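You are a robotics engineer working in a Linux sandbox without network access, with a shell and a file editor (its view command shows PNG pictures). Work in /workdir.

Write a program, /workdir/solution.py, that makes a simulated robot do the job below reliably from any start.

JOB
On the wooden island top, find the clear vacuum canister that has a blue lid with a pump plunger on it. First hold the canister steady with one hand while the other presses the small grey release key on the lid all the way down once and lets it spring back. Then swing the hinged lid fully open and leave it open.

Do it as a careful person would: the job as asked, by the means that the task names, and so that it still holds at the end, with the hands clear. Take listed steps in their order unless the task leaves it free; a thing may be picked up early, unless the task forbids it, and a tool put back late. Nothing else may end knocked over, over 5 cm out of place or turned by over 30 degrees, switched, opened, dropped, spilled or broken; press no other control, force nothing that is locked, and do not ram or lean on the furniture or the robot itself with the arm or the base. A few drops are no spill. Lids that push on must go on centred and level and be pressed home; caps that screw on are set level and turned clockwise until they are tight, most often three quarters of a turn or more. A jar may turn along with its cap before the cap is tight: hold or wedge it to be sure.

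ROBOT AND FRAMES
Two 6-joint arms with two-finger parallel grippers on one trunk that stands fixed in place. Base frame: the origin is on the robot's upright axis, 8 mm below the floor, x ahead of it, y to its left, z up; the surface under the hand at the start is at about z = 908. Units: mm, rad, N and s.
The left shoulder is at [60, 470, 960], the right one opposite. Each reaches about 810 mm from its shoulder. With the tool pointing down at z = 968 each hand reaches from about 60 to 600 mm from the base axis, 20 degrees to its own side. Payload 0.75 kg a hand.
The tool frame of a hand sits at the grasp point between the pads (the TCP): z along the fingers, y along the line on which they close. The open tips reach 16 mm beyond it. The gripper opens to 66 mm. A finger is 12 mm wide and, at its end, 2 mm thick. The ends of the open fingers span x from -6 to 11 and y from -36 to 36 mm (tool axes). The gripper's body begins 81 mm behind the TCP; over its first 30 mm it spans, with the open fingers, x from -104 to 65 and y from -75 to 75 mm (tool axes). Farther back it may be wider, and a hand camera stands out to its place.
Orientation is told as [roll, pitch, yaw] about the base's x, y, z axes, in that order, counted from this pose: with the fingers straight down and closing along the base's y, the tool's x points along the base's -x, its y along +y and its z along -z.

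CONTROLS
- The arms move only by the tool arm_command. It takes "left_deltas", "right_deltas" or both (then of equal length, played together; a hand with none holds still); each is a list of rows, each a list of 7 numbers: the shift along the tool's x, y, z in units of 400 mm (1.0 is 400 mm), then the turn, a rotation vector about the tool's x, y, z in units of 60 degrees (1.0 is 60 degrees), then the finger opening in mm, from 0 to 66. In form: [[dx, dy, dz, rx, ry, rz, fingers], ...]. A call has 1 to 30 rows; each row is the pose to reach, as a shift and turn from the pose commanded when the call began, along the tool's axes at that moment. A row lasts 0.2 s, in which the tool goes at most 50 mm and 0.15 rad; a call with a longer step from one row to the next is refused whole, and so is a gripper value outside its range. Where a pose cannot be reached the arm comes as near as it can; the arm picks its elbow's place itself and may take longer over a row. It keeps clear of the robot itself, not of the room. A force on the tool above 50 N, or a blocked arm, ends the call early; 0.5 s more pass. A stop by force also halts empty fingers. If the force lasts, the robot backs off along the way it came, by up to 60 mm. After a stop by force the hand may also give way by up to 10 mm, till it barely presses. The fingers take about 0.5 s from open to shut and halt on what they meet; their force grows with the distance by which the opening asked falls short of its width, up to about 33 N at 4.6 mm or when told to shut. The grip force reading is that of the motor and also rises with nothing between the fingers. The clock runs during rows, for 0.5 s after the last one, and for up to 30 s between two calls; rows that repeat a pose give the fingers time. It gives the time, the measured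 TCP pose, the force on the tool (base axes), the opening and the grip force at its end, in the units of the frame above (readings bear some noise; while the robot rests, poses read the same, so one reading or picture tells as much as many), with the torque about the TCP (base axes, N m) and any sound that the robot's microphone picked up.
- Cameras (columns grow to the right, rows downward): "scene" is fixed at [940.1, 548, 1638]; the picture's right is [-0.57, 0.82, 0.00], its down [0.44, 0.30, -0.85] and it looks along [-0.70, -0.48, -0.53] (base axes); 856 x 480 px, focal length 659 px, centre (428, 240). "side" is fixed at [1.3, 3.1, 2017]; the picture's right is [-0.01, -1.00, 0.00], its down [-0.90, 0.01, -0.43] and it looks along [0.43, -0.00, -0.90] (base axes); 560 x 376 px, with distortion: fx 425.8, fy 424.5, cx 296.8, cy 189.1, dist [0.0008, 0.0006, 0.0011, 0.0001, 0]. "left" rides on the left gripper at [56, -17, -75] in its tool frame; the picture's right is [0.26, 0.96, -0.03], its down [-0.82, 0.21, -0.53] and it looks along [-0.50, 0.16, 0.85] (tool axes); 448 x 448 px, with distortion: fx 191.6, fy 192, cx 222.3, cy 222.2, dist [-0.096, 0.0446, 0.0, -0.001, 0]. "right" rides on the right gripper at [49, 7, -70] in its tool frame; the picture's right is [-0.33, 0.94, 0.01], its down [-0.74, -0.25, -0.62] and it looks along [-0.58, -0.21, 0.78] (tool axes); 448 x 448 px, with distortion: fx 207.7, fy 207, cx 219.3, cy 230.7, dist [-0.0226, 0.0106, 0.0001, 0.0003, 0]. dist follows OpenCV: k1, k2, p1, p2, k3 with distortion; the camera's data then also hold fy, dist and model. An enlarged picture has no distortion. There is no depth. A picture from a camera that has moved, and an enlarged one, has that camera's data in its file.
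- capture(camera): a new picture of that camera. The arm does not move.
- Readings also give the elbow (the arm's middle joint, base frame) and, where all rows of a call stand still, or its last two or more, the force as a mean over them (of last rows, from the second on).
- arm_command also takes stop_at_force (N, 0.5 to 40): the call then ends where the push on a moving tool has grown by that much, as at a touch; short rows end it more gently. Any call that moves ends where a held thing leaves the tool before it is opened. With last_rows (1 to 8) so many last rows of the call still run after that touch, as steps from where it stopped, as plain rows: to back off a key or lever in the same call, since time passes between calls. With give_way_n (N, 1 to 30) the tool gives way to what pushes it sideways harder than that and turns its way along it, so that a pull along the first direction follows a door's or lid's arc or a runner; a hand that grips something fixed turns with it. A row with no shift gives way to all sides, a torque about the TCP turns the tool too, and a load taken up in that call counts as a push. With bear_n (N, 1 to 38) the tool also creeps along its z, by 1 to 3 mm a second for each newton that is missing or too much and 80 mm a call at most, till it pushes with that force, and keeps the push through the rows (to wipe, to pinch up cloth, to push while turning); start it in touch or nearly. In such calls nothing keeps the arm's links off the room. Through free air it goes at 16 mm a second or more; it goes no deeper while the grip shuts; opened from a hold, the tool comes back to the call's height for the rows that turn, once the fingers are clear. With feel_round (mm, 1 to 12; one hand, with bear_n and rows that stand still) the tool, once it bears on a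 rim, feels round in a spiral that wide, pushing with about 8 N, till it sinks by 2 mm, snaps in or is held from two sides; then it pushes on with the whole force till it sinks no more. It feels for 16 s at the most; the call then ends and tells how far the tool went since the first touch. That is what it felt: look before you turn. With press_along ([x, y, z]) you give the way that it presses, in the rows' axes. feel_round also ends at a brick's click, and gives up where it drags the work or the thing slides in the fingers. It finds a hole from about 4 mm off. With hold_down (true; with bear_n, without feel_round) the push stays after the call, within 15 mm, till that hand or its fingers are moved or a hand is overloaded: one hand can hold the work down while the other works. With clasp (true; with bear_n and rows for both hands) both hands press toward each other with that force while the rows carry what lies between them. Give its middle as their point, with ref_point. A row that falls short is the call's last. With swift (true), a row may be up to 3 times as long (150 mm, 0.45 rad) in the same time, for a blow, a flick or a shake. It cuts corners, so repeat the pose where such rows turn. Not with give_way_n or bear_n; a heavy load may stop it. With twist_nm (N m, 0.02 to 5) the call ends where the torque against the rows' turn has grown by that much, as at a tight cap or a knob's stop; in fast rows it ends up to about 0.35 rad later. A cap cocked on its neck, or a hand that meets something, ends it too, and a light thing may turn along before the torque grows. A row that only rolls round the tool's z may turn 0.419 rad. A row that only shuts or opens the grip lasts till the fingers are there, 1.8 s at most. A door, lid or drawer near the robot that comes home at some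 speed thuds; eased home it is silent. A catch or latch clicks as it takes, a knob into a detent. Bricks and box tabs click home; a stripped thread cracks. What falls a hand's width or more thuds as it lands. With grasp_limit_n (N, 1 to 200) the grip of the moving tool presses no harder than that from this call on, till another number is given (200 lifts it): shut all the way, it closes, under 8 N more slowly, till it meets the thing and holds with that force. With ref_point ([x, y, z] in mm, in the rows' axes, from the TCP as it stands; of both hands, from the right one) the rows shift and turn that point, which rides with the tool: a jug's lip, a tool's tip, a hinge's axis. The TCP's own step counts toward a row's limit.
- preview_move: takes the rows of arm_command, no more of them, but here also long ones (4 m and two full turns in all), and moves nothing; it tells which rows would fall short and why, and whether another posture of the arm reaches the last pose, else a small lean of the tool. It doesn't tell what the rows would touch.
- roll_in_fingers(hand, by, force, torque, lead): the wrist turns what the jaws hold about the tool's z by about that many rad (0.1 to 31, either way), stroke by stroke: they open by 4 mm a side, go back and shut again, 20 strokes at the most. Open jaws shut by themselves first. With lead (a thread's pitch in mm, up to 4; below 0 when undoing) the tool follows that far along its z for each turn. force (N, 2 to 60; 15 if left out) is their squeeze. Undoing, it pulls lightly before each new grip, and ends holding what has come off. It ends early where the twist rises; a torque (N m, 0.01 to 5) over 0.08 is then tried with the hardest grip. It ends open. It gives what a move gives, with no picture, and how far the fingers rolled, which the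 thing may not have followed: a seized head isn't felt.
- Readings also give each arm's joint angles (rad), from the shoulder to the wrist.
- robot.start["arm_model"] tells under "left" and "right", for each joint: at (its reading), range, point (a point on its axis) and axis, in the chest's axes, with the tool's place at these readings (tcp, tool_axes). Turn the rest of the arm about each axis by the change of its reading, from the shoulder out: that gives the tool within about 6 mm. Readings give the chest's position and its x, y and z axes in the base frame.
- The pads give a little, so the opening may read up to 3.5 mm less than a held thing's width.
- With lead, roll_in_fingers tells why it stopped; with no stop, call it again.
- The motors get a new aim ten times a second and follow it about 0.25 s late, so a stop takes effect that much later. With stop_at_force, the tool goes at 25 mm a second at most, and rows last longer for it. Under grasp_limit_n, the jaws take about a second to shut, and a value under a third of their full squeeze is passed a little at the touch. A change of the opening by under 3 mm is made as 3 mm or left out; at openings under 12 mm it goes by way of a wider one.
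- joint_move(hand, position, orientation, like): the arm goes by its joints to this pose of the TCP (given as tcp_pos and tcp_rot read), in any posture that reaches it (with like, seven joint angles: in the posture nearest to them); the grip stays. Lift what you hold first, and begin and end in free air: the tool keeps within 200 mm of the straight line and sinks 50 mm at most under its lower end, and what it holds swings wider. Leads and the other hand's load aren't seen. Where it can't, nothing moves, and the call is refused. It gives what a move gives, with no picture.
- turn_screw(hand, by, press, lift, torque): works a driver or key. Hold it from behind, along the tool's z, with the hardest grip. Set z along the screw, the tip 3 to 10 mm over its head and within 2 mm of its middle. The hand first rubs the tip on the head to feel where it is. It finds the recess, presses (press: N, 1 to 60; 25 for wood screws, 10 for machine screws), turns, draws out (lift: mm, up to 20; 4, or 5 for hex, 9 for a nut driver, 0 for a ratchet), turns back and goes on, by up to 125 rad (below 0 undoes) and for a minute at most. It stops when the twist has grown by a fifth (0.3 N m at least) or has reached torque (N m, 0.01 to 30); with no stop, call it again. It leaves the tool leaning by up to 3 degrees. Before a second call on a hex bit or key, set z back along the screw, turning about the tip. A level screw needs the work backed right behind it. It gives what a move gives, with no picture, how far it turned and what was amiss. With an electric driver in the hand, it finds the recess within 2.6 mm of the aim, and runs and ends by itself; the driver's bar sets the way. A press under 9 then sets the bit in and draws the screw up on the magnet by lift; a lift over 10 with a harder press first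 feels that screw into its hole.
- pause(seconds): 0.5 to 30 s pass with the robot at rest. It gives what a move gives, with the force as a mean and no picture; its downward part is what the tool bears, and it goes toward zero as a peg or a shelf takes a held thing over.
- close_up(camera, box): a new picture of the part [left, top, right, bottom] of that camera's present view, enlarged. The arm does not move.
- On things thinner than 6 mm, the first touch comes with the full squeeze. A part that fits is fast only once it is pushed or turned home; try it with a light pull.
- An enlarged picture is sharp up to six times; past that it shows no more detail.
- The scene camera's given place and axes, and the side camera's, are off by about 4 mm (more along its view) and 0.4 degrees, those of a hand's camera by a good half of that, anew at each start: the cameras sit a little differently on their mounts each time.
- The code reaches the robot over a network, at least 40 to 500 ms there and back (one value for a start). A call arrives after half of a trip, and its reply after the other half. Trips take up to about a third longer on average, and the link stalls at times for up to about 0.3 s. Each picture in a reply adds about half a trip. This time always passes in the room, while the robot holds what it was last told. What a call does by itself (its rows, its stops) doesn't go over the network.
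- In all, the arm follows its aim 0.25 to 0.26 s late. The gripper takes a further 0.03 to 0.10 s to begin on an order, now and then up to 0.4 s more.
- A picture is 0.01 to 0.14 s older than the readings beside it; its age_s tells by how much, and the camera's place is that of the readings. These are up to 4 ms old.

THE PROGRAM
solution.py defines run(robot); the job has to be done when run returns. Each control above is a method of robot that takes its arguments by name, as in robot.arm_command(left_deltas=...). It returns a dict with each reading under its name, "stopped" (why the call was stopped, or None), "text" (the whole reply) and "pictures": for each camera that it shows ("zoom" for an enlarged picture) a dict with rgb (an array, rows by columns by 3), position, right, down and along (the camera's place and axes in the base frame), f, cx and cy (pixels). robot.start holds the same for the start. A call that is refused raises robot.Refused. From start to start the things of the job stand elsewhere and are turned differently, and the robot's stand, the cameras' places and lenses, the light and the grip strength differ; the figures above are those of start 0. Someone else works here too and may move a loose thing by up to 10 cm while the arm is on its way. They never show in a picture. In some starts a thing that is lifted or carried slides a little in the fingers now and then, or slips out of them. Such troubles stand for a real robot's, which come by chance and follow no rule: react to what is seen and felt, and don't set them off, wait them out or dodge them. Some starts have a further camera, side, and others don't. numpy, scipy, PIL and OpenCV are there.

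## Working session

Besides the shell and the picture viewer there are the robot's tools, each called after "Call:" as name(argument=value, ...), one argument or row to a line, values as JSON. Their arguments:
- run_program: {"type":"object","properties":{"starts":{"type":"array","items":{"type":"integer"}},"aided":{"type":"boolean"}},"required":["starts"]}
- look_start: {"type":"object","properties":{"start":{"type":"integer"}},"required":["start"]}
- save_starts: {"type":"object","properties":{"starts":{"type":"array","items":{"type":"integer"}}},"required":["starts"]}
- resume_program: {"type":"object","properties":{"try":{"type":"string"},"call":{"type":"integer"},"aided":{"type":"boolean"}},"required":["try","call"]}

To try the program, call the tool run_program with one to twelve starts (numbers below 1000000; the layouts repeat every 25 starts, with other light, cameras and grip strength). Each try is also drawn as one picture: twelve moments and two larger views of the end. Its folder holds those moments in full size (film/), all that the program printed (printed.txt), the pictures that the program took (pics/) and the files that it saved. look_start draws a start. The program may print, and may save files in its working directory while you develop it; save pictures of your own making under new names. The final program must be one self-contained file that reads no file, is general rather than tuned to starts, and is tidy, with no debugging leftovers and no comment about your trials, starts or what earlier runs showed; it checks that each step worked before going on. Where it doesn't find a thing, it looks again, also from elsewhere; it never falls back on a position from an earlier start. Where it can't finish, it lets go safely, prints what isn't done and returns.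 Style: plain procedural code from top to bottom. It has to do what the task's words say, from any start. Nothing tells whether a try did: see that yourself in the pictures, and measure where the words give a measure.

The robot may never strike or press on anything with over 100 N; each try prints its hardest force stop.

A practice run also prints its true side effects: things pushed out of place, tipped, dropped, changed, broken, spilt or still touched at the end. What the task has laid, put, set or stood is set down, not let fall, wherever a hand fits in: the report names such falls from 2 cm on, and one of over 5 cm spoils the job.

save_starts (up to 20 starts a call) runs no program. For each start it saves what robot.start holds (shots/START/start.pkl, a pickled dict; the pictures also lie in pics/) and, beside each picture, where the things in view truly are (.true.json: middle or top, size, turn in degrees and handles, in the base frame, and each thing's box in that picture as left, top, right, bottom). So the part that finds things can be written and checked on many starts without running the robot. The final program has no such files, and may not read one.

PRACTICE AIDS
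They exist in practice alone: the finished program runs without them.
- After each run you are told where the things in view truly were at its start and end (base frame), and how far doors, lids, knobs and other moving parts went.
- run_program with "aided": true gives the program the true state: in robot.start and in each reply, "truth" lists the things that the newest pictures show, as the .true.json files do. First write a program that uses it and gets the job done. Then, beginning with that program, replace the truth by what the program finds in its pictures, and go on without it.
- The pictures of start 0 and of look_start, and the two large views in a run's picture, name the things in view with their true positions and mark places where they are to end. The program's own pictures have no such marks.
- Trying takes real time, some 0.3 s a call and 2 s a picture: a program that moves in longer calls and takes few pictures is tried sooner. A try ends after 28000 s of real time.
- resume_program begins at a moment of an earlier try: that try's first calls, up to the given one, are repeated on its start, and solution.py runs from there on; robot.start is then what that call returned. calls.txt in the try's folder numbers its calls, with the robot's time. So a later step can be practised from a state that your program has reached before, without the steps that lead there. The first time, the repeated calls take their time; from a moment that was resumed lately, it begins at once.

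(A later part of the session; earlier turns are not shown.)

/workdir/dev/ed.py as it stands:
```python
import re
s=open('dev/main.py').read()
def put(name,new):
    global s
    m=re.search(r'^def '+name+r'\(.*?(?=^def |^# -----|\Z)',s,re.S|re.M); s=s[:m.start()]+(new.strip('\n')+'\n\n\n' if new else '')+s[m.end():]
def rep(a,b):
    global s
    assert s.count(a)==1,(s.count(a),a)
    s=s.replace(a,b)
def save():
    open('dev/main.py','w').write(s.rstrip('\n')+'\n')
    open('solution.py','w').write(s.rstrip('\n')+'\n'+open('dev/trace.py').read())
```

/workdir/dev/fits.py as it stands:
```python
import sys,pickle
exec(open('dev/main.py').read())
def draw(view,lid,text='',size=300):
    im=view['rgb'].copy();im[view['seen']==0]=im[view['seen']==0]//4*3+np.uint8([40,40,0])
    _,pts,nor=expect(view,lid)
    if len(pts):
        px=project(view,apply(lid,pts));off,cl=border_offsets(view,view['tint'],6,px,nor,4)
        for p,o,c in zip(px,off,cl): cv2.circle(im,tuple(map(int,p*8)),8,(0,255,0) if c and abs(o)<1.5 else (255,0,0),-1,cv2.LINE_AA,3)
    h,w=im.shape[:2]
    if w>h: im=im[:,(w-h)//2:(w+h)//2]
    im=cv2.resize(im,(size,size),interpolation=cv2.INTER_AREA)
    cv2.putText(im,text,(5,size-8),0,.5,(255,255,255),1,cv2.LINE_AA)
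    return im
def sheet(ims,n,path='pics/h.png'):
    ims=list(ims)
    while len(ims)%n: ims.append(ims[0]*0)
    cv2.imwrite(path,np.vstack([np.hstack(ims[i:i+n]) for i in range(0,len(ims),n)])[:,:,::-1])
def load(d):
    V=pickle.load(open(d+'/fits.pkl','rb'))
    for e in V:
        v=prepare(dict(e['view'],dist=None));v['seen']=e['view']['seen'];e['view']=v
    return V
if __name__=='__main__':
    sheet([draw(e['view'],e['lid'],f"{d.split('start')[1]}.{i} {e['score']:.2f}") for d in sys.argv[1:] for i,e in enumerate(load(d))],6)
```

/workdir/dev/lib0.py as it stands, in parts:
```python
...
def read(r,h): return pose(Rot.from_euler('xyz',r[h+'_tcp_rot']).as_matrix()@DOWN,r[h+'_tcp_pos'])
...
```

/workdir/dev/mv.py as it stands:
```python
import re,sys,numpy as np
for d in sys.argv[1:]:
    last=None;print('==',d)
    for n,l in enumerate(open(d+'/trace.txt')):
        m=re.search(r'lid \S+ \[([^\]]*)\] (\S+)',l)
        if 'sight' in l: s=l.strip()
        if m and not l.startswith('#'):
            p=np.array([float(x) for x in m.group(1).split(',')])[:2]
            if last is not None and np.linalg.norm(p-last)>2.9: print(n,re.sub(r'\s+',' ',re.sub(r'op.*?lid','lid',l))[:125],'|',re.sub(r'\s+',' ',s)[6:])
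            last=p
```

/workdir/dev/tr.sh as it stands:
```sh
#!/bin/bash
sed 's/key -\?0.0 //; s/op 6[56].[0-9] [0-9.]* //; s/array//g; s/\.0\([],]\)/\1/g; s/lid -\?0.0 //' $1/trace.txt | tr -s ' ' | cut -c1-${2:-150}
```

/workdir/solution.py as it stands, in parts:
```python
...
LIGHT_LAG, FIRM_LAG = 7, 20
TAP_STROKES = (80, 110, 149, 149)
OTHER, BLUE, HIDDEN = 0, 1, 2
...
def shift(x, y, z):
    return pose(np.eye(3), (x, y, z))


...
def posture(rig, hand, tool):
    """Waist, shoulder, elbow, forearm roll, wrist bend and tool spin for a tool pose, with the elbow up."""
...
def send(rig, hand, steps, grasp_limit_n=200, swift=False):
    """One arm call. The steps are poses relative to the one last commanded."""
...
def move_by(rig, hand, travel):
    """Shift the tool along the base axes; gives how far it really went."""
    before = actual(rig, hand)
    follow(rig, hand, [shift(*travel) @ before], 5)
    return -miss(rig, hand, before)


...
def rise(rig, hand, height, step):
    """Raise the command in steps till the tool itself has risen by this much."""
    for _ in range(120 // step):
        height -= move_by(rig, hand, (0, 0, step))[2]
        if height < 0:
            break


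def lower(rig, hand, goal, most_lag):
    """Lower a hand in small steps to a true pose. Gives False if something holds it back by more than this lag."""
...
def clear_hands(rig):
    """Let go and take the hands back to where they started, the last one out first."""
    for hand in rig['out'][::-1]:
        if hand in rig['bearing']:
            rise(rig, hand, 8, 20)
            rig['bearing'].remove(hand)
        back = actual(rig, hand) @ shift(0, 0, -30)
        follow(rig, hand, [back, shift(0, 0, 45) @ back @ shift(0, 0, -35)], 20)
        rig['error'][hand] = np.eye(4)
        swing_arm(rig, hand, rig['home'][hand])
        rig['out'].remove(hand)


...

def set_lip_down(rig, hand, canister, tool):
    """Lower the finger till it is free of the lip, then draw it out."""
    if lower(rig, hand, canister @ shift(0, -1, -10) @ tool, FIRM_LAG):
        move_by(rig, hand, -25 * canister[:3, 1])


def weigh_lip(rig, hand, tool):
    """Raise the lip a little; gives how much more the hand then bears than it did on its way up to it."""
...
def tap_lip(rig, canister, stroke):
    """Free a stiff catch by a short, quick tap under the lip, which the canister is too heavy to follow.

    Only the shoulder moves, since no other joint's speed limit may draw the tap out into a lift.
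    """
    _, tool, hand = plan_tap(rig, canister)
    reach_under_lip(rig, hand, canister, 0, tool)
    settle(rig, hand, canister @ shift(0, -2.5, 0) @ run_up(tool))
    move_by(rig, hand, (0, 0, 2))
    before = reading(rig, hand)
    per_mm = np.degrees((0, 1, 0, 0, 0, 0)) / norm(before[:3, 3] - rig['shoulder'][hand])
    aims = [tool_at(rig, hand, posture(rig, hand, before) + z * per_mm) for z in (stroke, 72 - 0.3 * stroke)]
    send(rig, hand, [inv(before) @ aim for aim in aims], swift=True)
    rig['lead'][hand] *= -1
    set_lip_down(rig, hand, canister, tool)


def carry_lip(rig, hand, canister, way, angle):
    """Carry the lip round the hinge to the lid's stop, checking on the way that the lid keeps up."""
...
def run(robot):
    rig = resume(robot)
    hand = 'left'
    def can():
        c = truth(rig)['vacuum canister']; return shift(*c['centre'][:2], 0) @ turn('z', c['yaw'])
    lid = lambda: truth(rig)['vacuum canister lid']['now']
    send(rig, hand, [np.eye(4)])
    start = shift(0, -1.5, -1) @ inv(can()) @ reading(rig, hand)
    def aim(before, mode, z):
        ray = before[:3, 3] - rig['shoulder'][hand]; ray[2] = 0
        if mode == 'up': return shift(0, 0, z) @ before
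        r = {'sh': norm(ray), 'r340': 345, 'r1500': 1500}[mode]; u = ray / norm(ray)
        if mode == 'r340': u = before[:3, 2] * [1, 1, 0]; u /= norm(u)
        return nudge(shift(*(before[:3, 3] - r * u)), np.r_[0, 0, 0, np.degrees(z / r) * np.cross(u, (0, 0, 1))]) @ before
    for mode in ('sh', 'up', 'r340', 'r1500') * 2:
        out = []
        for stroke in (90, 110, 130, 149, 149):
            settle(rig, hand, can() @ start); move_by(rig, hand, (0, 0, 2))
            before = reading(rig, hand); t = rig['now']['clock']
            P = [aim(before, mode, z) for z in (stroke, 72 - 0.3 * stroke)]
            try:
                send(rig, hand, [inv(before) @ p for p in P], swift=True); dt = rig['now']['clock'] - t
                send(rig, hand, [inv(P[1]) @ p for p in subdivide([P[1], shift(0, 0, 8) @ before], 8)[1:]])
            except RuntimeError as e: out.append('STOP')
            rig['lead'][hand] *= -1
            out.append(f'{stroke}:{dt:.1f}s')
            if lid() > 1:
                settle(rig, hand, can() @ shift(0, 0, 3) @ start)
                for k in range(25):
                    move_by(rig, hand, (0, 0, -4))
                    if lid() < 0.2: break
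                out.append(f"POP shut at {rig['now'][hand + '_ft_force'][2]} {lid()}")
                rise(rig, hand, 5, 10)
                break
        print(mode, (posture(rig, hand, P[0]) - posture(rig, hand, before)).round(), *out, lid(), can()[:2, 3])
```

Call:
resume_program(
  try="034_start26",
  call=117,
  aided=true,
)

```text
start 26: the program ran to its end; ended at 397 s after 289 calls; force stops 0; side effects: vacuum box lid was not taken as far as it goes; the hand isn't clear of vacuum box lid; picture: runs/035_start26/film.png
truly, at the start (base frame, mm): vacuum canister middle [442.0, -52.0, 943.0], turned -169.0 degrees; vacuum release key middle [385.0, -23.0, 998.0], slid to -0.0 (shut 0.0, open 3.0); vacuum canister lid middle [441.0, -46.0, 991.0], turned to -0.0 degrees (shut 0.0, open 100.0); kitchen scale tare button middle [519.0, -520.0, 922.0], slid to -0.0 (shut 0.0, open 2.0); green shaker lid middle [588.0, -286.0, 1095.0], turned -120.0 degrees; green shaker bottle middle [588.0, -286.0, 986.0], turned -120.0 degrees; kitchen scale middle [611.0, -475.0, 912.0], turned -96.0 degrees; island right drawer middle [434.0, -471.0, 760.0], slid to 0.0 (shut 0.0, open 300.0); orange half middle [526.0, -752.0, 921.0], turned -96.0 degrees; juice glass middle [643.0, -644.0, 946.0], turned -96.0 degrees; vacuum pump plunger middle [442.0, -52.0, 1090.0], slid to -0.0 (shut 0.0, open 40.0)
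truly, at the end (base frame, mm): vacuum canister middle [451.0, -43.0, 943.0], turned -174.0 degrees; vacuum release key middle [398.0, -8.0, 998.0], slid to -0.0 (shut 0.0, open 3.0); vacuum canister lid middle [451.0, -37.0, 991.0], turned to -0.0 degrees (shut 0.0, open 100.0); vacuum pump plunger middle [451.0, -43.0, 1090.0], slid to -0.0 (shut 0.0, open 40.0); island left drawer middle [495.0, 105.0, 760.0], slid to 0.0 (shut 0.0, open 300.0); powder scoop middle [634.0, -132.0, 911.0], turned -147.0 degrees; kitchen scale tare button middle [519.0, -520.0, 922.0], slid to -0.0 (shut 0.0, open 2.0); green shaker bottle middle [588.0, -286.0, 986.0], turned -120.0 degrees; green shaker lid middle [588.0, -286.0, 1095.0], turned -120.0 degrees; daily greens pouch middle [811.0, 43.0, 1007.0], turned 166.0 degrees; cocoa protein pouch middle [807.0, -32.0, 1008.0], turned 166.0 degrees; vanilla protein pouch middle [822.0, 108.0, 1009.0], turned 166.0 degrees; peach electrolytes pouch middle [810.0, 174.0, 1002.0], turned 166.0 degrees; coffee protein pouch middle [811.0, -97.0, 1003.0], turned 166.0 degrees; kitchen scale middle [611.0, -475.0, 912.0], turned -96.0 degrees; island right drawer middle [434.0, -471.0, 760.0], slid to 0.0 (shut 0.0, open 300.0)
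truly, parts that move: vacuum release key slides from 0 (shut) to 3 (open) mm: -0 at the start, -0 to 3 on the way, -0 at the end; vacuum canister lid turns from 0 (shut) to 100 (open) degrees: -0 at the start, -0 to 11.4 on the way, -0 at the end; kitchen scale tare button slides from 0 (shut) to 2 (open) mm: -0 at the start, -0 to -0 on the way, -0 at the end; island right drawer slides from 0 (shut) to 300 (open) mm: 0 at the start, 0 to 0 on the way, 0 at the end; vacuum pump plunger slides from 0 (shut) to 40 (open) mm: -0 at the start, -0 to -0 on the way, -0 at the end; island left drawer slides from 0 (shut) to 300 (open) mm: 0 at the start, 0 to 0 on the way, 0 at the end
sh [ 1.  8. -1. -1.  1. -0.] 90:1.0s POP shut at 30.9 -0.0 -0.0 [443. -51.]
up [  0.   6.  -9.  16.   4. -21.] 90:1.0s POP shut at 30.7 -0.0 -0.0 [443. -52.]
r340 [  4.   9.   3. -21.  11.  11.] 90:1.0s 110:1.0s 130:1.0s POP shut at 30.8 -0.0 -0.0 [443. -44.]
r1500 [  0.  10.  -9.  11.   4. -18.] 90:0.9s 110:1.0s 130:1.0s POP shut at 32.0 -0.0 -0.0 [445. -44.]
sh [ 1. 12. -1. -3.  2. -0.] 90:0.9s 110:0.9s 130:1.0s POP shut at 31.6 -0.0 -0.0 [448. -41.]
up [  0.   6.  -9.  12.   5. -18.] 90:1.0s POP shut at 31.7 -0.0 -0.0 [449. -41.]
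r340 [  3.   6.   2. -14.   7.   6.] 90:1.0s POP shut at 28.2 0.1 -0.0 [450. -42.]
r1500 [  0.   7.  -6.   7.   3. -11.] 90:1.0s POP shut at 31.1 -0.0 -0.0 [451. -43.]
```

```bash
cd /workdir && python3 - <<'E'
s=open('solution.py').read()
s=s.replace("start = shift(0, -1.5, -1) @ inv(can())","start0 = shift(0, 0, -1) @ inv(can())")
s=s.replace("""    for mode in ('sh', 'up', 'r340', 'r1500') * 2:
        out = []
        for stroke in (90, 110, 130, 149, 149):""","""    mode = 'sh'
    for off in (1, -1.5, -4, -6.5) * 4:
        out = [off]; start = shift(0, off, 0) @ start0
        for stroke in (70, 90, 110, 130, 149):""")
s=s.replace("out.append(f'{stroke}:{dt:.1f}s')","out.append(f'{stroke}({dy[1]:.1f},{dy[2]:.0f})')")
s=s.replace("            P = [aim(before","            dy = (inv(can()) @ before - start0)[:3, 3]\n            P = [aim(before")
s=s.replace("""f"POP shut at {rig['now'][hand + '_ft_force'][2]} {lid()}\"""","'POP'")
s=s.replace("print(mode, (posture(rig, hand, P[0]) - posture(rig, hand, before)).round(), *out","print(*out")
open('solution.py','w').write(s)
E
cp solution.py dev/exp_tap.py
```

```text
(no output)
```

Call:
resume_program(
  try="034_start26",
  call=117,
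  aided=true,
)

```text
start 26: the program crashed; ended at 269 s after 147 calls; force stops 1, the hardest at 50 N; side effects: vacuum box lid was not taken as far as it goes; the hand isn't clear of vacuum box lid; picture: runs/036_start26/film.png
truly, at the start (base frame, mm): vacuum canister middle [442.0, -52.0, 943.0], turned -169.0 degrees; vacuum release key middle [385.0, -23.0, 998.0], slid to -0.0 (shut 0.0, open 3.0); vacuum canister lid middle [441.0, -46.0, 991.0], turned to -0.0 degrees (shut 0.0, open 100.0); kitchen scale tare button middle [519.0, -520.0, 922.0], slid to -0.0 (shut 0.0, open 2.0); green shaker lid middle [588.0, -286.0, 1095.0], turned -120.0 degrees; green shaker bottle middle [588.0, -286.0, 986.0], turned -120.0 degrees; kitchen scale middle [611.0, -475.0, 912.0], turned -96.0 degrees; island right drawer middle [434.0, -471.0, 760.0], slid to 0.0 (shut 0.0, open 300.0); orange half middle [526.0, -752.0, 921.0], turned -96.0 degrees; juice glass middle [643.0, -644.0, 946.0], turned -96.0 degrees; vacuum pump plunger middle [442.0, -52.0, 1090.0], slid to -0.0 (shut 0.0, open 40.0)
truly, at the end (base frame, mm): vacuum canister middle [447.0, -54.0, 943.0], turned -171.0 degrees; vacuum release key middle [392.0, -23.0, 998.0], slid to -0.0 (shut 0.0, open 3.0); vacuum canister lid middle [446.0, -48.0, 991.0], turned to -0.0 degrees (shut 0.0, open 100.0); vacuum pump plunger middle [447.0, -54.0, 1090.0], slid to -0.0 (shut 0.0, open 40.0); powder scoop middle [634.0, -132.0, 911.0], turned -147.0 degrees; island left drawer middle [495.0, 105.0, 760.0], slid to 0.0 (shut 0.0, open 300.0); kitchen scale tare button middle [519.0, -520.0, 922.0], slid to -0.0 (shut 0.0, open 2.0); green shaker lid middle [588.0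, -286.0, 1095.0], turned -120.0 degrees; green shaker bottle middle [588.0, -286.0, 986.0], turned -120.0 degrees; cocoa protein pouch middle [807.0, -32.0, 1008.0], turned 166.0 degrees; daily greens pouch middle [811.0, 43.0, 1007.0], turned 166.0 degrees; vanilla protein pouch middle [822.0, 108.0, 1009.0], turned 166.0 degrees; coffee protein pouch middle [811.0, -97.0, 1003.0], turned 166.0 degrees; peach electrolytes pouch middle [810.0, 174.0, 1002.0], turned 166.0 degrees; kitchen scale middle [611.0, -475.0, 912.0], turned -96.0 degrees; island right drawer middle [434.0, -471.0, 760.0], slid to 0.0 (shut 0.0, open 300.0)
truly, parts that move: vacuum release key slides from 0 (shut) to 3 (open) mm: -0 at the start, -0 to -0 on the way, -0 at the end; vacuum canister lid turns from 0 (shut) to 100 (open) degrees: -0 at the start, -0 to 7.6 on the way, -0 at the end; kitchen scale tare button slides from 0 (shut) to 2 (open) mm: -0 at the start, -0 to -0 on the way, -0 at the end; island right drawer slides from 0 (shut) to 300 (open) mm: 0 at the start, 0 to 0 on the way, 0 at the end; vacuum pump plunger slides from 0 (shut) to 40 (open) mm: -0 at the start, -0 to -0 on the way, -0 at the end; island left drawer slides from 0 (shut) to 300 (open) mm: 0 at the start, 0 to 0 on the way, 0 at the end
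1 70(1.3,1) 90(0.5,-1) 110(1.1,-1) POP -0.0 [443. -47.]
-1.5 70(-2.5,0) 90(-0.7,-1) 110(1.6,3) POP -0.0 [443. -47.]
-4 70(-4.9,2) 90(-2.9,-1) 110(-3.2,-2) POP -0.0 [444. -45.]
Traceback (most recent call last):
  File "solution.py", line 856, in run
    settle(rig, hand, can() @ shift(0, 0, 3) @ start)
    ~~~~~~^^^^^^^^^^^^^^^^^^^^^^^^^^^^^^^^^^^^^^^^^^^
  File "solution.py", line 566, in settle
    follow(rig, hand, [goal], 12)
    ~~~~~~^^^^^^^^^^^^^^^^^^^^^^^
  File "solution.py", line 549, in follow
    send(rig, hand, [inv(commands[first]) @ command for command in commands[first + 1:first + 31]])
    ~~~~^^^^^^^^^^^^^^^^^^^^^^^^^^^^^^^^^^^^^^^^^^^^^^^^^^^^^^^^^^^^^^^^^^^^^^^^^^^^^^^^^^^^^^^^^^^
  File "solution.py", line 525, in send
    require(not rig['now']['stopped'], rig['now']['stopped'])
    ~~~~~~~^^^^^^^^^^^^^^^^^^^^^^^^^^^^^^^^^^^^^^^^^^^^^^^^^^
  File "solution.py", line 35, in require
    raise RuntimeError(trouble)
RuntimeError: stopped in row 5 (left hand): the force on the tool passed its limit at 50 N (the readings are from after the stop); the commanded pose is now the measured one
```

```bash
cd /workdir && python3 - <<'E'
exec(open('dev/ed.py').read())
rep("TAP_STROKES = (80, 110, 149, 149)","TAP_STROKES = (85, 110, 130, 130, 149, 149)")
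put('rise','''
def ease_off(rig, hand, height):
    """If a hand bears on something, raise its command in steps till the tool itself has risen by this much."""
    if hand in rig['bearing']:
        step = 2.5 * height
        for _ in range(int(120 / step)):
            height -= move_by(rig, hand, (0, 0, step))[2]
            if height < 0:
                break
        rig['bearing'].remove(hand)
''')
rep('''        if hand in rig['bearing']:
            rise(rig, hand, 8, 20)
            rig['bearing'].remove(hand)
''','''        ease_off(rig, hand, 8)
''')
put('set_lip_down','''
def set_lip_down(rig, hand, canister, tool):
    """Lower the finger till it is free of the lip, then draw it out."""
    lower(rig, hand, canister @ shift(0, -3.5, -10) @ tool, FIRM_LAG)
    ease_off(rig, hand, 1.5)
    move_by(rig, hand, -25 * canister[:3, 1])
''')
rep('''    send(rig, hand, [inv(before) @ aim for aim in aims], swift=True)
    rig['lead'][hand] *= -1
    set_lip_down(rig, hand, canister, tool)
''','''    try:
        send(rig, hand, [inv(before) @ aim for aim in aims], swift=True)
    finally:
        rig['lead'][hand][1] *= -1
        set_lip_down(rig, hand, canister, tool)
''')
save()
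E
cat >> solution.py <<'E'
_run2 = run
def run(robot):
    robot.start['pictures'].pop('side', None)
    globals()['_set_up'] = set_up
    _run2(robot)
E
```

```text
(no output)
```

Call:
run_program(
  starts=[50,51,57,62,64,66,69,72],
  aided=true,
)

```text
start 50: the program ran to its end; ended at 391 s after 272 calls; force stops 0; side effects: none; picture: runs/037_start50/film.png
truly, at the start (base frame, mm): vacuum canister middle [474.0, 55.0, 948.0], turned -157.0 degrees; vacuum release key middle [412.0, 73.0, 1003.0], slid to -0.0 (shut 0.0, open 3.0); vacuum canister lid middle [471.0, 61.0, 996.0], turned to -0.0 degrees (shut 0.0, open 100.0); kitchen scale tare button middle [543.0, -463.0, 927.0], slid to -0.0 (shut 0.0, open 2.0); green shaker lid middle [596.0, -209.0, 1099.0], turned -92.0 degrees; kitchen scale middle [631.0, -410.0, 917.0], turned -92.0 degrees; orange half middle [568.0, -694.0, 926.0], turned -92.0 degrees; island right drawer middle [455.0, -420.0, 765.0], slid to 0.0 (shut 0.0, open 300.0); green shaker bottle middle [596.0, -209.0, 990.0], turned -92.0 degrees; juice glass middle [676.0, -577.0, 951.0], turned -92.0 degrees
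truly, at the end (base frame, mm): vacuum canister middle [481.0, 45.0, 948.0], turned -156.0 degrees; vacuum release key middle [473.0, -61.0, 1098.0], slid to -0.0 (shut 0.0, open 3.0); vacuum canister lid middle [514.0, -29.0, 1066.0], turned to 99.8 degrees (shut 0.0, open 100.0); kitchen scale tare button middle [543.0, -463.0, 927.0], slid to -0.0 (shut 0.0, open 2.0); green shaker lid middle [596.0, -209.0, 1099.0], turned -92.0 degrees; kitchen scale middle [631.0, -410.0, 917.0], turned -92.0 degrees; orange half middle [568.0, -694.0, 926.0], turned -92.0 degrees; island right drawer middle [455.0, -420.0, 765.0], slid to 0.0 (shut 0.0, open 300.0); green shaker bottle middle [596.0, -209.0, 990.0], turned -92.0 degrees; juice glass middle [676.0, -577.0, 951.0], turned -92.0 degrees; vacuum pump plunger middle [553.0, -117.0, 1043.0], slid to -0.0 (shut 0.0, open 40.0)
truly, parts that move: vacuum release key slides from 0 (shut) to 3 (open) mm: -0 at the start, -0 to 3 on the way, -0 at the end; vacuum canister lid turns from 0 (shut) to 100 (open) degrees: -0 at the start, -0 to 100 on the way, 99.8 at the end; kitchen scale tare button slides from 0 (shut) to 2 (open) mm: -0 at the start, -0 to -0 on the way, -0 at the end; island right drawer slides from 0 (shut) to 300 (open) mm: 0 at the start, 0 to 0 on the way, 0 at the end; vacuum pump plunger slides from 0 (shut) to 40 (open) mm: -0 at the start, -0 to -0 on the way, -0 at the end; island left drawer slides from 0 (shut) to 300 (open) mm: 0 at the start, 0 to 0 on the way, 0 at the end
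The lid is still in its catch, so its lip gets a tap.
The lid is still in its catch, so its lip gets a tap.
This step did not work: the canister is nowhere to be seen
This step did not work: the canister is nowhere to be seen
This step did not work: the canister is nowhere to be seen
This step did not work: the canister is nowhere to be seen
The lid is still in its catch, so its lip gets a tap.
This step did not work: the left hand does not see the lid where it was
The lid is still in its catch, so its lip gets a tap.
This step did not work: the left hand does not see the lid where it was
Not done: the lid was not seen fully open.

start 51: the program ran to its end; ended at 199 s after 171 calls; force stops 0; side effects: none; picture: runs/037_start51/film.png
truly, at the start (base frame, mm): vacuum canister middle [442.0, -52.0, 943.0], turned -169.0 degrees; vacuum release key middle [385.0, -23.0, 998.0], slid to -0.0 (shut 0.0, open 3.0); vacuum canister lid middle [441.0, -46.0, 991.0], turned to -0.0 degrees (shut 0.0, open 100.0); kitchen scale tare button middle [519.0, -520.0, 922.0], slid to -0.0 (shut 0.0, open 2.0); green shaker lid middle [588.0, -286.0, 1095.0], turned -120.0 degrees; green shaker bottle middle [588.0, -286.0, 986.0], turned -120.0 degrees; kitchen scale middle [611.0, -475.0, 912.0], turned -96.0 degrees; island right drawer middle [434.0, -471.0, 760.0], slid to 0.0 (shut 0.0, open 300.0); orange half middle [526.0, -752.0, 921.0], turned -96.0 degrees; juice glass middle [643.0, -644.0, 946.0], turned -96.0 degrees; vacuum pump plunger middle [442.0, -52.0, 1090.0], slid to -0.0 (shut 0.0, open 40.0)
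truly, at the end (base frame, mm): vacuum canister middle [441.0, -54.0, 943.0], turned -168.0 degrees; vacuum release key middle [412.0, -157.0, 1093.0], slid to -0.0 (shut 0.0, open 3.0); vacuum canister lid middle [458.0, -134.0, 1061.0], turned to 100.0 degrees (shut 0.0, open 100.0); vacuum pump plunger middle [479.0, -229.0, 1037.0], slid to -0.0 (shut 0.0, open 40.0); kitchen scale tare button middle [519.0, -520.0, 922.0], slid to -0.0 (shut 0.0, open 2.0); green shaker lid middle [588.0, -286.0, 1095.0], turned -120.0 degrees; green shaker bottle middle [588.0, -286.0, 986.0], turned -120.0 degrees; kitchen scale middle [611.0, -475.0, 912.0], turned -96.0 degrees; island right drawer middle [434.0, -471.0, 760.0], slid to 0.0 (shut 0.0, open 300.0); orange half middle [526.0, -752.0, 921.0], turned -96.0 degrees; juice glass middle [643.0, -644.0, 946.0], turned -96.0 degrees
truly, parts that move: vacuum release key slides from 0 (shut) to 3 (open) mm: -0 at the start, -0 to 3 on the way, -0 at the end; vacuum canister lid turns from 0 (shut) to 100 (open) degrees: -0 at the start, -0 to 100 on the way, 100 at the end; kitchen scale tare button slides from 0 (shut) to 2 (open) mm: -0 at the start, -0 to -0 on the way, -0 at the end; island right drawer slides from 0 (shut) to 300 (open) mm: 0 at the start, 0 to 0 on the way, 0 at the end; vacuum pump plunger slides from 0 (shut) to 40 (open) mm: -0 at the start, -0 to -0 on the way, -0 at the end; island left drawer slides from 0 (shut) to 300 (open) mm: 0 at the start, 0 to 0 on the way, 0 at the end
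The lid is still in its catch, so its lip gets a tap.
Done: the key was pressed and the lid stands open by 100 degrees.

start 57: the program ran to its end; ended at 224 s after 202 calls; force stops 1, the hardest at 50 N; side effects: none; picture: runs/037_start57/film.png
truly, at the start (base frame, mm): vacuum canister middle [470.0, -106.0, 935.0], turned 154.0 degrees; vacuum release key middle [443.0, -48.0, 990.0], slid to -0.0 (shut 0.0, open 3.0); vacuum canister lid middle [472.0, -101.0, 983.0], turned to -0.0 degrees (shut 0.0, open 100.0); green shaker lid middle [580.0, -508.0, 1086.0], turned -96.0 degrees; green shaker bottle middle [580.0, -508.0, 977.0], turned -96.0 degrees; powder scoop middle [594.0, -370.0, 902.0], turned -91.0 degrees; vacuum pump plunger middle [470.0, -106.0, 1082.0], slid to -0.0 (shut 0.0, open 40.0); kitchen scale tare button middle [507.0, -756.0, 914.0], slid to -0.0 (shut 0.0, open 2.0); protein tub lid middle [708.0, -537.0, 1010.0], turned -96.0 degrees
truly, at the end (base frame, mm): vacuum canister middle [479.0, -77.0, 935.0], turned 153.0 degrees; vacuum release key middle [392.0, -138.0, 1085.0], slid to -0.0 (shut 0.0, open 3.0); vacuum canister lid middle [442.0, -150.0, 1052.0], turned to 100.0 degrees (shut 0.0, open 100.0); vacuum pump plunger middle [398.0, -236.0, 1029.0], slid to -0.0 (shut 0.0, open 40.0); green shaker lid middle [580.0, -508.0, 1086.0], turned -96.0 degrees; green shaker bottle middle [580.0, -508.0, 977.0], turned -96.0 degrees; powder scoop middle [594.0, -370.0, 902.0], turned -91.0 degrees; kitchen scale tare button middle [507.0, -756.0, 914.0], slid to -0.0 (shut 0.0, open 2.0); protein tub lid middle [708.0, -537.0, 1010.0], turned -96.0 degrees
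truly, parts that move: vacuum release key slides from 0 (shut) to 3 (open) mm: -0 at the start, -0 to 3 on the way, -0 at the end; vacuum canister lid turns from 0 (shut) to 100 (open) degrees: -0 at the start, -0 to 100 on the way, 100 at the end; vacuum pump plunger slides from 0 (shut) to 40 (open) mm: -0 at the start, -0 to -0 on the way, -0 at the end; kitchen scale tare button slides from 0 (shut) to 2 (open) mm: -0 at the start, -0 to -0 on the way, -0 at the end; island left drawer slides from 0 (shut) to 300 (open) mm: 0 at the start, 0 to 0 on the way, 0 at the end
This step did not work: stopped in row 3 (left hand): the force on the tool passed its limit at 50 N (the readings are from after the stop); the commanded pose is now the measured one
The lid is still in its catch, so its lip gets a tap.
Done: the key was pressed and the lid stands open by 100 degrees.

start 62: the program ran to its end; ended at 275 s after 196 calls; force stops 0; side effects: none; picture: runs/037_start62/film.png
truly, at the start (base frame, mm): vacuum canister middle [475.0, -59.0, 940.0], turned 25.0 degrees; vacuum release key middle [537.0, -74.0, 995.0], slid to -0.0 (shut 0.0, open 3.0); vacuum canister lid middle [477.0, -64.0, 989.0], turned to -0.0 degrees (shut 0.0, open 100.0); green shaker lid middle [576.0, -529.0, 1092.0], turned -97.0 degrees; green shaker bottle middle [576.0, -529.0, 983.0], turned -97.0 degrees; powder scoop middle [590.0, -391.0, 908.0], turned -91.0 degrees
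truly, at the end (base frame, mm): vacuum canister middle [477.0, -63.0, 940.0], turned 26.0 degrees; vacuum release key middle [481.0, 44.0, 1090.0], slid to -0.0 (shut 0.0, open 3.0); vacuum canister lid middle [441.0, 11.0, 1058.0], turned to 100.0 degrees (shut 0.0, open 100.0); green shaker lid middle [576.0, -529.0, 1092.0], turned -97.0 degrees; green shaker bottle middle [576.0, -529.0, 983.0], turned -97.0 degrees; powder scoop middle [590.0, -391.0, 908.0], turned -91.0 degrees; vacuum pump plunger middle [399.0, 98.0, 1035.0], slid to -0.0 (shut 0.0, open 40.0); protein tub lid middle [703.0, -559.0, 1016.0], turned -97.0 degrees
truly, parts that move: vacuum release key slides from 0 (shut) to 3 (open) mm: -0 at the start, -0 to 3 on the way, -0 at the end; vacuum canister lid turns from 0 (shut) to 100 (open) degrees: -0 at the start, -0 to 100 on the way, 100 at the end; vacuum pump plunger slides from 0 (shut) to 40 (open) mm: -0 at the start, -0 to -0 on the way, -0 at the end; island left drawer slides from 0 (shut) to 300 (open) mm: 0 at the start, 0 to 0 on the way, 0 at the end
The lid is still in its catch, so its lip gets a tap.
The lid is still in its catch, so its lip gets a tap.
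Done: the key was pressed and the lid stands open by 100 degrees.

start 64: the program ran to its end; ended at 286 s after 234 calls; force stops 0; side effects: none; picture: runs/037_start64/film.png
truly, at the start (base frame, mm): vacuum canister middle [396.0, 74.0, 949.0], turned 46.0 degrees; vacuum release key middle [459.0, 82.0, 1004.0], slid to -0.0 (shut 0.0, open 3.0); vacuum canister lid middle [400.0, 69.0, 997.0], turned to -0.0 degrees (shut 0.0, open 100.0); green shaker lid middle [592.0, -493.0, 1101.0], turned -94.0 degrees; green shaker bottle middle [592.0, -493.0, 992.0], turned -94.0 degrees; powder scoop middle [600.0, -355.0, 917.0], turned -88.0 degrees; vacuum pump plunger middle [396.0, 74.0, 1097.0], slid to -0.0 (shut 0.0, open 40.0); kitchen scale tare button middle [530.0, -745.0, 928.0], slid to -0.0 (shut 0.0, open 2.0); protein tub lid middle [721.0, -517.0, 1025.0], turned -94.0 degrees
truly, at the end (base frame, mm): vacuum canister middle [391.0, 67.0, 949.0], turned 42.0 degrees; vacuum release key middle [366.0, 171.0, 1099.0], slid to -0.0 (shut 0.0, open 3.0); vacuum canister lid middle [337.0, 128.0, 1067.0], turned to 100.0 degrees (shut 0.0, open 100.0); vacuum pump plunger middle [273.0, 201.0, 1044.0], slid to -0.0 (shut 0.0, open 40.0); green shaker lid middle [592.0, -493.0, 1101.0], turned -94.0 degrees; green shaker bottle middle [592.0, -493.0, 992.0], turned -94.0 degrees; powder scoop middle [600.0, -355.0, 917.0], turned -88.0 degrees; kitchen scale tare button middle [530.0, -745.0, 928.0], slid to -0.0 (shut 0.0, open 2.0); protein tub lid middle [721.0, -517.0, 1025.0], turned -94.0 degrees
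truly, parts that move: vacuum release key slides from 0 (shut) to 3 (open) mm: -0 at the start, -0 to 3 on the way, -0 at the end; vacuum canister lid turns from 0 (shut) to 100 (open) degrees: -0 at the start, -0 to 100 on the way, 100 at the end; vacuum pump plunger slides from 0 (shut) to 40 (open) mm: -0 at the start, -0 to -0 on the way, -0 at the end; kitchen scale tare button slides from 0 (shut) to 2 (open) mm: -0 at the start, -0 to -0 on the way, -0 at the end; island left drawer slides from 0 (shut) to 300 (open) mm: 0 at the start, 0 to 0 on the way, 0 at the end
The lid is still in its catch, so its lip gets a tap.
The lid is still in its catch, so its lip gets a tap.
The lid is still in its catch, so its lip gets a tap.
Done: the key was pressed and the lid stands open by 100 degrees.

start 66: the program ran to its end; ended at 224 s after 165 calls; force stops 0; side effects: none; picture: runs/037_start66/film.png
truly, at the start (base frame, mm): vacuum canister middle [453.0, 112.0, 934.0], turned 158.0 degrees; vacuum release key middle [421.0, 167.0, 989.0], slid to -0.0 (shut 0.0, open 3.0); vacuum canister lid middle [455.0, 117.0, 982.0], turned to -0.0 degrees (shut 0.0, open 100.0); vacuum pump plunger middle [453.0, 112.0, 1081.0], slid to -0.0 (shut 0.0, open 40.0); green shaker lid middle [632.0, -400.0, 1086.0], turned -91.0 degrees; green shaker bottle middle [632.0, -400.0, 977.0], turned -91.0 degrees; kitchen scale tare button middle [581.0, -654.0, 913.0], slid to -0.0 (shut 0.0, open 2.0)
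truly, at the end (base frame, mm): vacuum canister middle [455.0, 117.0, 934.0], turned 158.0 degrees; vacuum release key middle [373.0, 48.0, 1084.0], slid to -0.0 (shut 0.0, open 3.0); vacuum canister lid middle [424.0, 41.0, 1052.0], turned to 100.0 degrees (shut 0.0, open 100.0); green shaker lid middle [632.0, -400.0, 1086.0], turned -91.0 degrees; green shaker bottle middle [632.0, -400.0, 977.0], turned -91.0 degrees; vacuum pump plunger middle [388.0, -49.0, 1028.0], slid to -0.0 (shut 0.0, open 40.0); kitchen scale tare button middle [581.0, -654.0, 913.0], slid to -0.0 (shut 0.0, open 2.0)
truly, parts that move: vacuum release key slides from 0 (shut) to 3 (open) mm: -0 at the start, -0 to 3 on the way, -0 at the end; vacuum canister lid turns from 0 (shut) to 100 (open) degrees: -0 at the start, -0 to 100 on the way, 100 at the end; vacuum pump plunger slides from 0 (shut) to 40 (open) mm: -0 at the start, -0 to -0 on the way, -0 at the end; kitchen scale tare button slides from 0 (shut) to 2 (open) mm: -0 at the start, -0 to -0 on the way, -0 at the end; island left drawer slides from 0 (shut) to 300 (open) mm: 0 at the start, 0 to 0 on the way, 0 at the end
The lid is still in its catch, so its lip gets a tap.
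Done: the key was pressed and the lid stands open by 100 degrees.

start 69: the program ran to its end; ended at 317 s after 249 calls; force stops 0; side effects: none; picture: runs/037_start69/film.png
truly, at the start (base frame, mm): vacuum canister middle [530.0, 14.0, 933.0], turned -138.0 degrees; vacuum release key middle [466.0, 10.0, 988.0], slid to -0.0 (shut 0.0, open 3.0); vacuum canister lid middle [526.0, 18.0, 981.0], turned to -0.0 degrees (shut 0.0, open 100.0); whey protein pouch middle [652.0, 387.0, 996.0], turned -142.0 degrees
truly, at the end (base frame, mm): vacuum canister middle [528.0, 16.0, 933.0], turned -138.0 degrees; vacuum release key middle [553.0, -87.0, 1083.0], slid to -0.0 (shut 0.0, open 3.0); vacuum canister lid middle [582.0, -44.0, 1051.0], turned to 99.9 degrees (shut 0.0, open 100.0); whey protein pouch middle [652.0, 387.0, 996.0], turned -142.0 degrees
truly, parts that move: vacuum release key slides from 0 (shut) to 3 (open) mm: -0 at the start, -0 to 3 on the way, -0 at the end; vacuum canister lid turns from 0 (shut) to 100 (open) degrees: -0 at the start, -0 to 100 on the way, 99.9 at the end; vacuum pump plunger slides from 0 (shut) to 40 (open) mm: -0 at the start, -0 to -0 on the way, -0 at the end; island left drawer slides from 0 (shut) to 300 (open) mm: 0 at the start, 0 to 0 on the way, 0 at the end; kitchen scale tare button slides from 0 (shut) to 2 (open) mm: -0 at the start, -0 to -0 on the way, -0 at the end
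The lid is still in its catch, so its lip gets a tap.
This step did not work: the canister is nowhere to be seen
This step did not work: the canister is nowhere to be seen
The lid is still in its catch, so its lip gets a tap.
This step did not work: the right hand does not see the lid where it was
This step did not work: the canister is nowhere to be seen
The lid is still in its catch, so its lip gets a tap.
This step did not work: the right hand does not see the lid where it was
This step did not work: the canister is nowhere to be seen
Not done: the lid was not seen fully open.

start 72: the program ran to its end; ended at 118 s after 99 calls; force stops 0; side effects: none; picture: runs/037_start72/film.png
truly, at the start (base frame, mm): vacuum canister middle [500.0, -73.0, 930.0], turned -139.0 degrees; vacuum release key middle [436.0, -75.0, 985.0], slid to -0.0 (shut 0.0, open 3.0); vacuum canister lid middle [496.0, -68.0, 978.0], turned to -0.0 degrees (shut 0.0, open 100.0); green shaker lid middle [671.0, -430.0, 1081.0], turned -89.0 degrees; green shaker bottle middle [671.0, -430.0, 972.0], turned -89.0 degrees
truly, at the end (base frame, mm): vacuum canister middle [500.0, -76.0, 930.0], turned -138.0 degrees; vacuum release key middle [527.0, -180.0, 1080.0], slid to -0.0 (shut 0.0, open 3.0); vacuum canister lid middle [555.0, -137.0, 1048.0], turned to 100.0 degrees (shut 0.0, open 100.0); green shaker lid middle [671.0, -430.0, 1081.0], turned -89.0 degrees; green shaker bottle middle [671.0, -430.0, 972.0], turned -89.0 degrees; vacuum pump plunger middle [620.0, -209.0, 1024.0], slid to -0.0 (shut 0.0, open 40.0)
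truly, parts that move: vacuum release key slides from 0 (shut) to 3 (open) mm: -0 at the start, -0 to 3 on the way, -0 at the end; vacuum canister lid turns from 0 (shut) to 100 (open) degrees: -0 at the start, -0 to 100 on the way, 100 at the end; vacuum pump plunger slides from 0 (shut) to 40 (open) mm: -0 at the start, -0 to -0 on the way, -0 at the end; island left drawer slides from 0 (shut) to 300 (open) mm: 0 at the start, 0 to 0 on the way, 0 at the end
Done: the key was pressed and the lid stands open by 100 degrees.
```

```bash
cd /workdir && n=$(grep -n "stopped" runs/037_start57/trace.txt | head -1 | cut -d: -f1); dev/tr.sh runs/037_start57 135 | sed -n "$((n-12)),$((n+4))p"; python3 dev/mv.py runs/037_start57 runs/037_start64 runs/037_start50| cut -c1-125; grep -E "measure_lid|spot" runs/037_start50/trace.txt | sed 's/array//g' | sed -n 6,16p | cut -c1-120; python3 - <<'E'
__name__='x'
exec(open('dev/fits.py').read())
ims=[]
for d in ('037_start50','037_start69'):
    L=open(f'runs/{d}/trace.txt').read().split('\n');k=[i for i,l in enumerate(L) if 'carry_' in l]
    V=[e for e in load('runs/'+d) if e['line']>k[0]]
    ims+=[draw(e['view'],e['lid'],f"{e['score']:.2f}",350) for e in V[1:3]]+[draw(e['view'],e['lid'],f"{e['score']:.2f}",350) for e in V if e['view']['rgb'].shape[1]==448][:2]
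sheet(ims,4)
E
```

```text
119.6 l lower<set_li 1 [ 20.4 -72.7 86.7] [ 16.8 -54.5 150.1] F [ 18 -13 -5] lid 0.1 [473, -98, 941] 151.0 5 
120.4 l lower<set_li 1 [ 20.2 -72.8 86.8] [ 16.8 -54.7 150.3] F [ 16 -11 -3] lid 0.1 [473, -98, 941] 151.0 6 
121.2 l lower<set_li 1 [ 20. -73.3 86.3] [ 16.9 -55.3 149.9] F [ 17 -11 -4] lid 0.1 [474, -98, 940] 151.0 5 
121.9 l lower<set_li 1 [ 19.9 -73.4 86.2] [ 17. -55.4 149.8] F [14 -9 -4] lid 0.1 [474, -98, 940] 151.0 5 
122.7 l lower<set_li 1 [ 19.6 -73.4 86.1] [ 17.1 -55.4 149.7] F [14 -7 -2] lid 0.1 [474, -98, 940] 151.0 5 
123.7 l ease_o<set_li 2 [ 20.1 -73.6 84.5] [ 17.3 -55.2 147.9] F [ -3 3 -14] lid 0.1 [474, -98, 940] 152.0 5 
124.4 l ease_o<set_li 1 [ 20.5 -73. 85.5] [ 17.4 -54.6 148.8] F [ -4 2 -14] lid 0.1 [473, -98, 940] 152.0 5 
125.2 l ease_o<set_li 1 [ 20.4 -73.2 86.4] [ 17.1 -54.5 149.7] F [ -1 1 -15] lid 0.1 [474, -98, 941] 151.0 5 
126.0 l ease_o<set_li 1 [ 20.5 -72.8 87.3] [ 16.9 -54.3 150.7] F [ 0 0 -16] lid 0.1 [474, -98, 941] 151.0 6 
126.7 l ease_o<set_li 1 [ 20.6 -72.9 87.5] [ 16.9 -54.2 150.8] F [ 8 -5 -16] lid 0.1 [474, -98, 941] 151.0 6 
127.5 l ease_o<set_li 1 [ 20.5 -72.5 89.6] [ 16.5 -53.9 152.9] F [ 3 -4 -17] lid 0.1 [474, -97, 942] 151.0 7 
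129.2 l set_li<swing_ 6 [ 21.5 -94.3 82.3] [ 16.9 -76. 145.7] F [ 34 -24 -13] lid 0.1 [480, -80, 939] 150.0 3 
130.2 l clear_ 6 [ 27.3 -103.4 71.8] [ 21.3 -85.3 134.8] F [-15 9 -2] [481, -75, 935] 152.0 0 {'stopped': 'stopped in row 3 (left hand)
132.0 l clear_ 6 [ 55.1 -153.3 117.5] [ 47.1 -135.1 180.2] F [-1 0 -9] [481, -75, 935] 152.0 0 {'stops so far': '1, the hardest at 50 N
137.5 l swing_<clear_ 24 [ 443.2 -468.5 238.9] [ 414. -409.6 240.9] F [13 -1 10] [481, -75, 935] 152.0 0 {'stops so far': '1, the harde
## measure_lid [(([492.1, -78. , 904.5]), 151.9), -0.41] [0.79, 0.96] ('true', -0, [481, -75, 935], 152, 0)
## plan_tap [4.86, (([ 25. , -69.2, 111.8]), 27.6), 'left'] [0.79, 0.96] ('true', -0, [481, -75, 935], 152, 0)
== runs/037_start57
107 115.1 l lower<set_li 3 [ 21.8 -69.5 87.6] [ 16.8 -50.8 150.8] F [ 3 -5 -15] lid 0.1 [472.0, -100.0, 941.0] 152.0 6  | lef
124 129.2 l set_li<swing_ 6 [ 21.5 -94.3 82.3] [ 16.9 -76. 145.7] F [ 34 -24 -13] lid 0.1 [480.0, -80.0, 939.0] 150.0 3  | le
125 130.2 l clear_ 6 [ 27.3 -103.4 71.8] [ 21.3 -85.3 134.8] F [-15 9 -2] lid -0.0 [481.0, -75.0, 935.0] 152.0 0 {'stopped': 
== runs/037_start64
164 193.4 r tap_li 2 [-49.4 -74.4 83.4] [-54.3 -44.8 142.1] F [-4 -4 0] lid 0.0 [406.0, 68.0, 951.0] 50.0 1  | right 14 0.98 
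189 223.9 r tap_li 2 [-46.7 -72.3 84.6] [-51.5 -42.9 143.4] F [-7 -5 2] lid 3.3 [407.0, 66.0, 949.0] 50.0 0  | right 17 0.98 
236 278.3 r carry_<swing_ 8 [-43.4 88.4 203.7] [-43.3 116.4 263.4] F [ -8 -17 -4] lid 100.0 [392.0, 67.0, 949.0] 42.0 0  | ri
== runs/037_start50
117 149.4 l lower<set_li 2 [ 19.2 -70.2 85.3] [ 22.6 -47.1 147.1] F [-11 8 -2] lid 0.0 [479.0, 52.0, 951.0] -158.0 3  | left 
118 150.2 l lower<set_li 1 [ 17.8 -67.8 80.9] [ 21.1 -44.5 142.6] F [-13 11 -3] lid 0.0 [481.0, 49.0, 949.0] -158.0 1  | left
## measure_lid [(([481.9,  42.4, 916.3]), -157.6), 2.53] [0.86, 0.87] ('true', 2.6, [481.0, 49.0, 948.0], -158.0, 0)
## measure_lid [(([480.4,  39.6, 919.3]), -157.6), 23.89] [0.86, 0.97] ('true', 24.2, [481.0, 49.0, 948.0], -158.0, 0)
## measure_lid [(([484.9,  45.3, 911.7]), -158.0), 87.86] [0.97, 0.79] ('true', 88.3, [481.0, 49.0, 948.0], -158.0, 0)
## measure_lid None [0.79, 0.63] ('true', 99.8, [481.0, 45.0, 948.0], -156.0, 0)
## spot None [0.13, 0.19] ('true', 99.8, [481.0, 45.0, 948.0], -156.0, 0)
## spot None [0.19, 0.43] ('true', 99.8, [481.0, 45.0, 948.0], -156.0, 0)
## spot None [0.43, 0.5] ('true', 99.8, [481.0, 45.0, 948.0], -156.0, 0)
## measure_lid None [0.5, 0.63] ('true', 99.8, [481.0, 45.0, 948.0], -156.0, 0)
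## spot None [0.14, 0.21] ('true', 99.8, [481.0, 45.0, 948.0], -156.0, 0)
## spot None [0.21, 0.39] ('true', 99.8, [481.0, 45.0, 948.0], -156.0, 0)
## spot None [0.39, 0.54] ('true', 99.8, [481.0, 45.0, 948.0], -156.0, 0)
```

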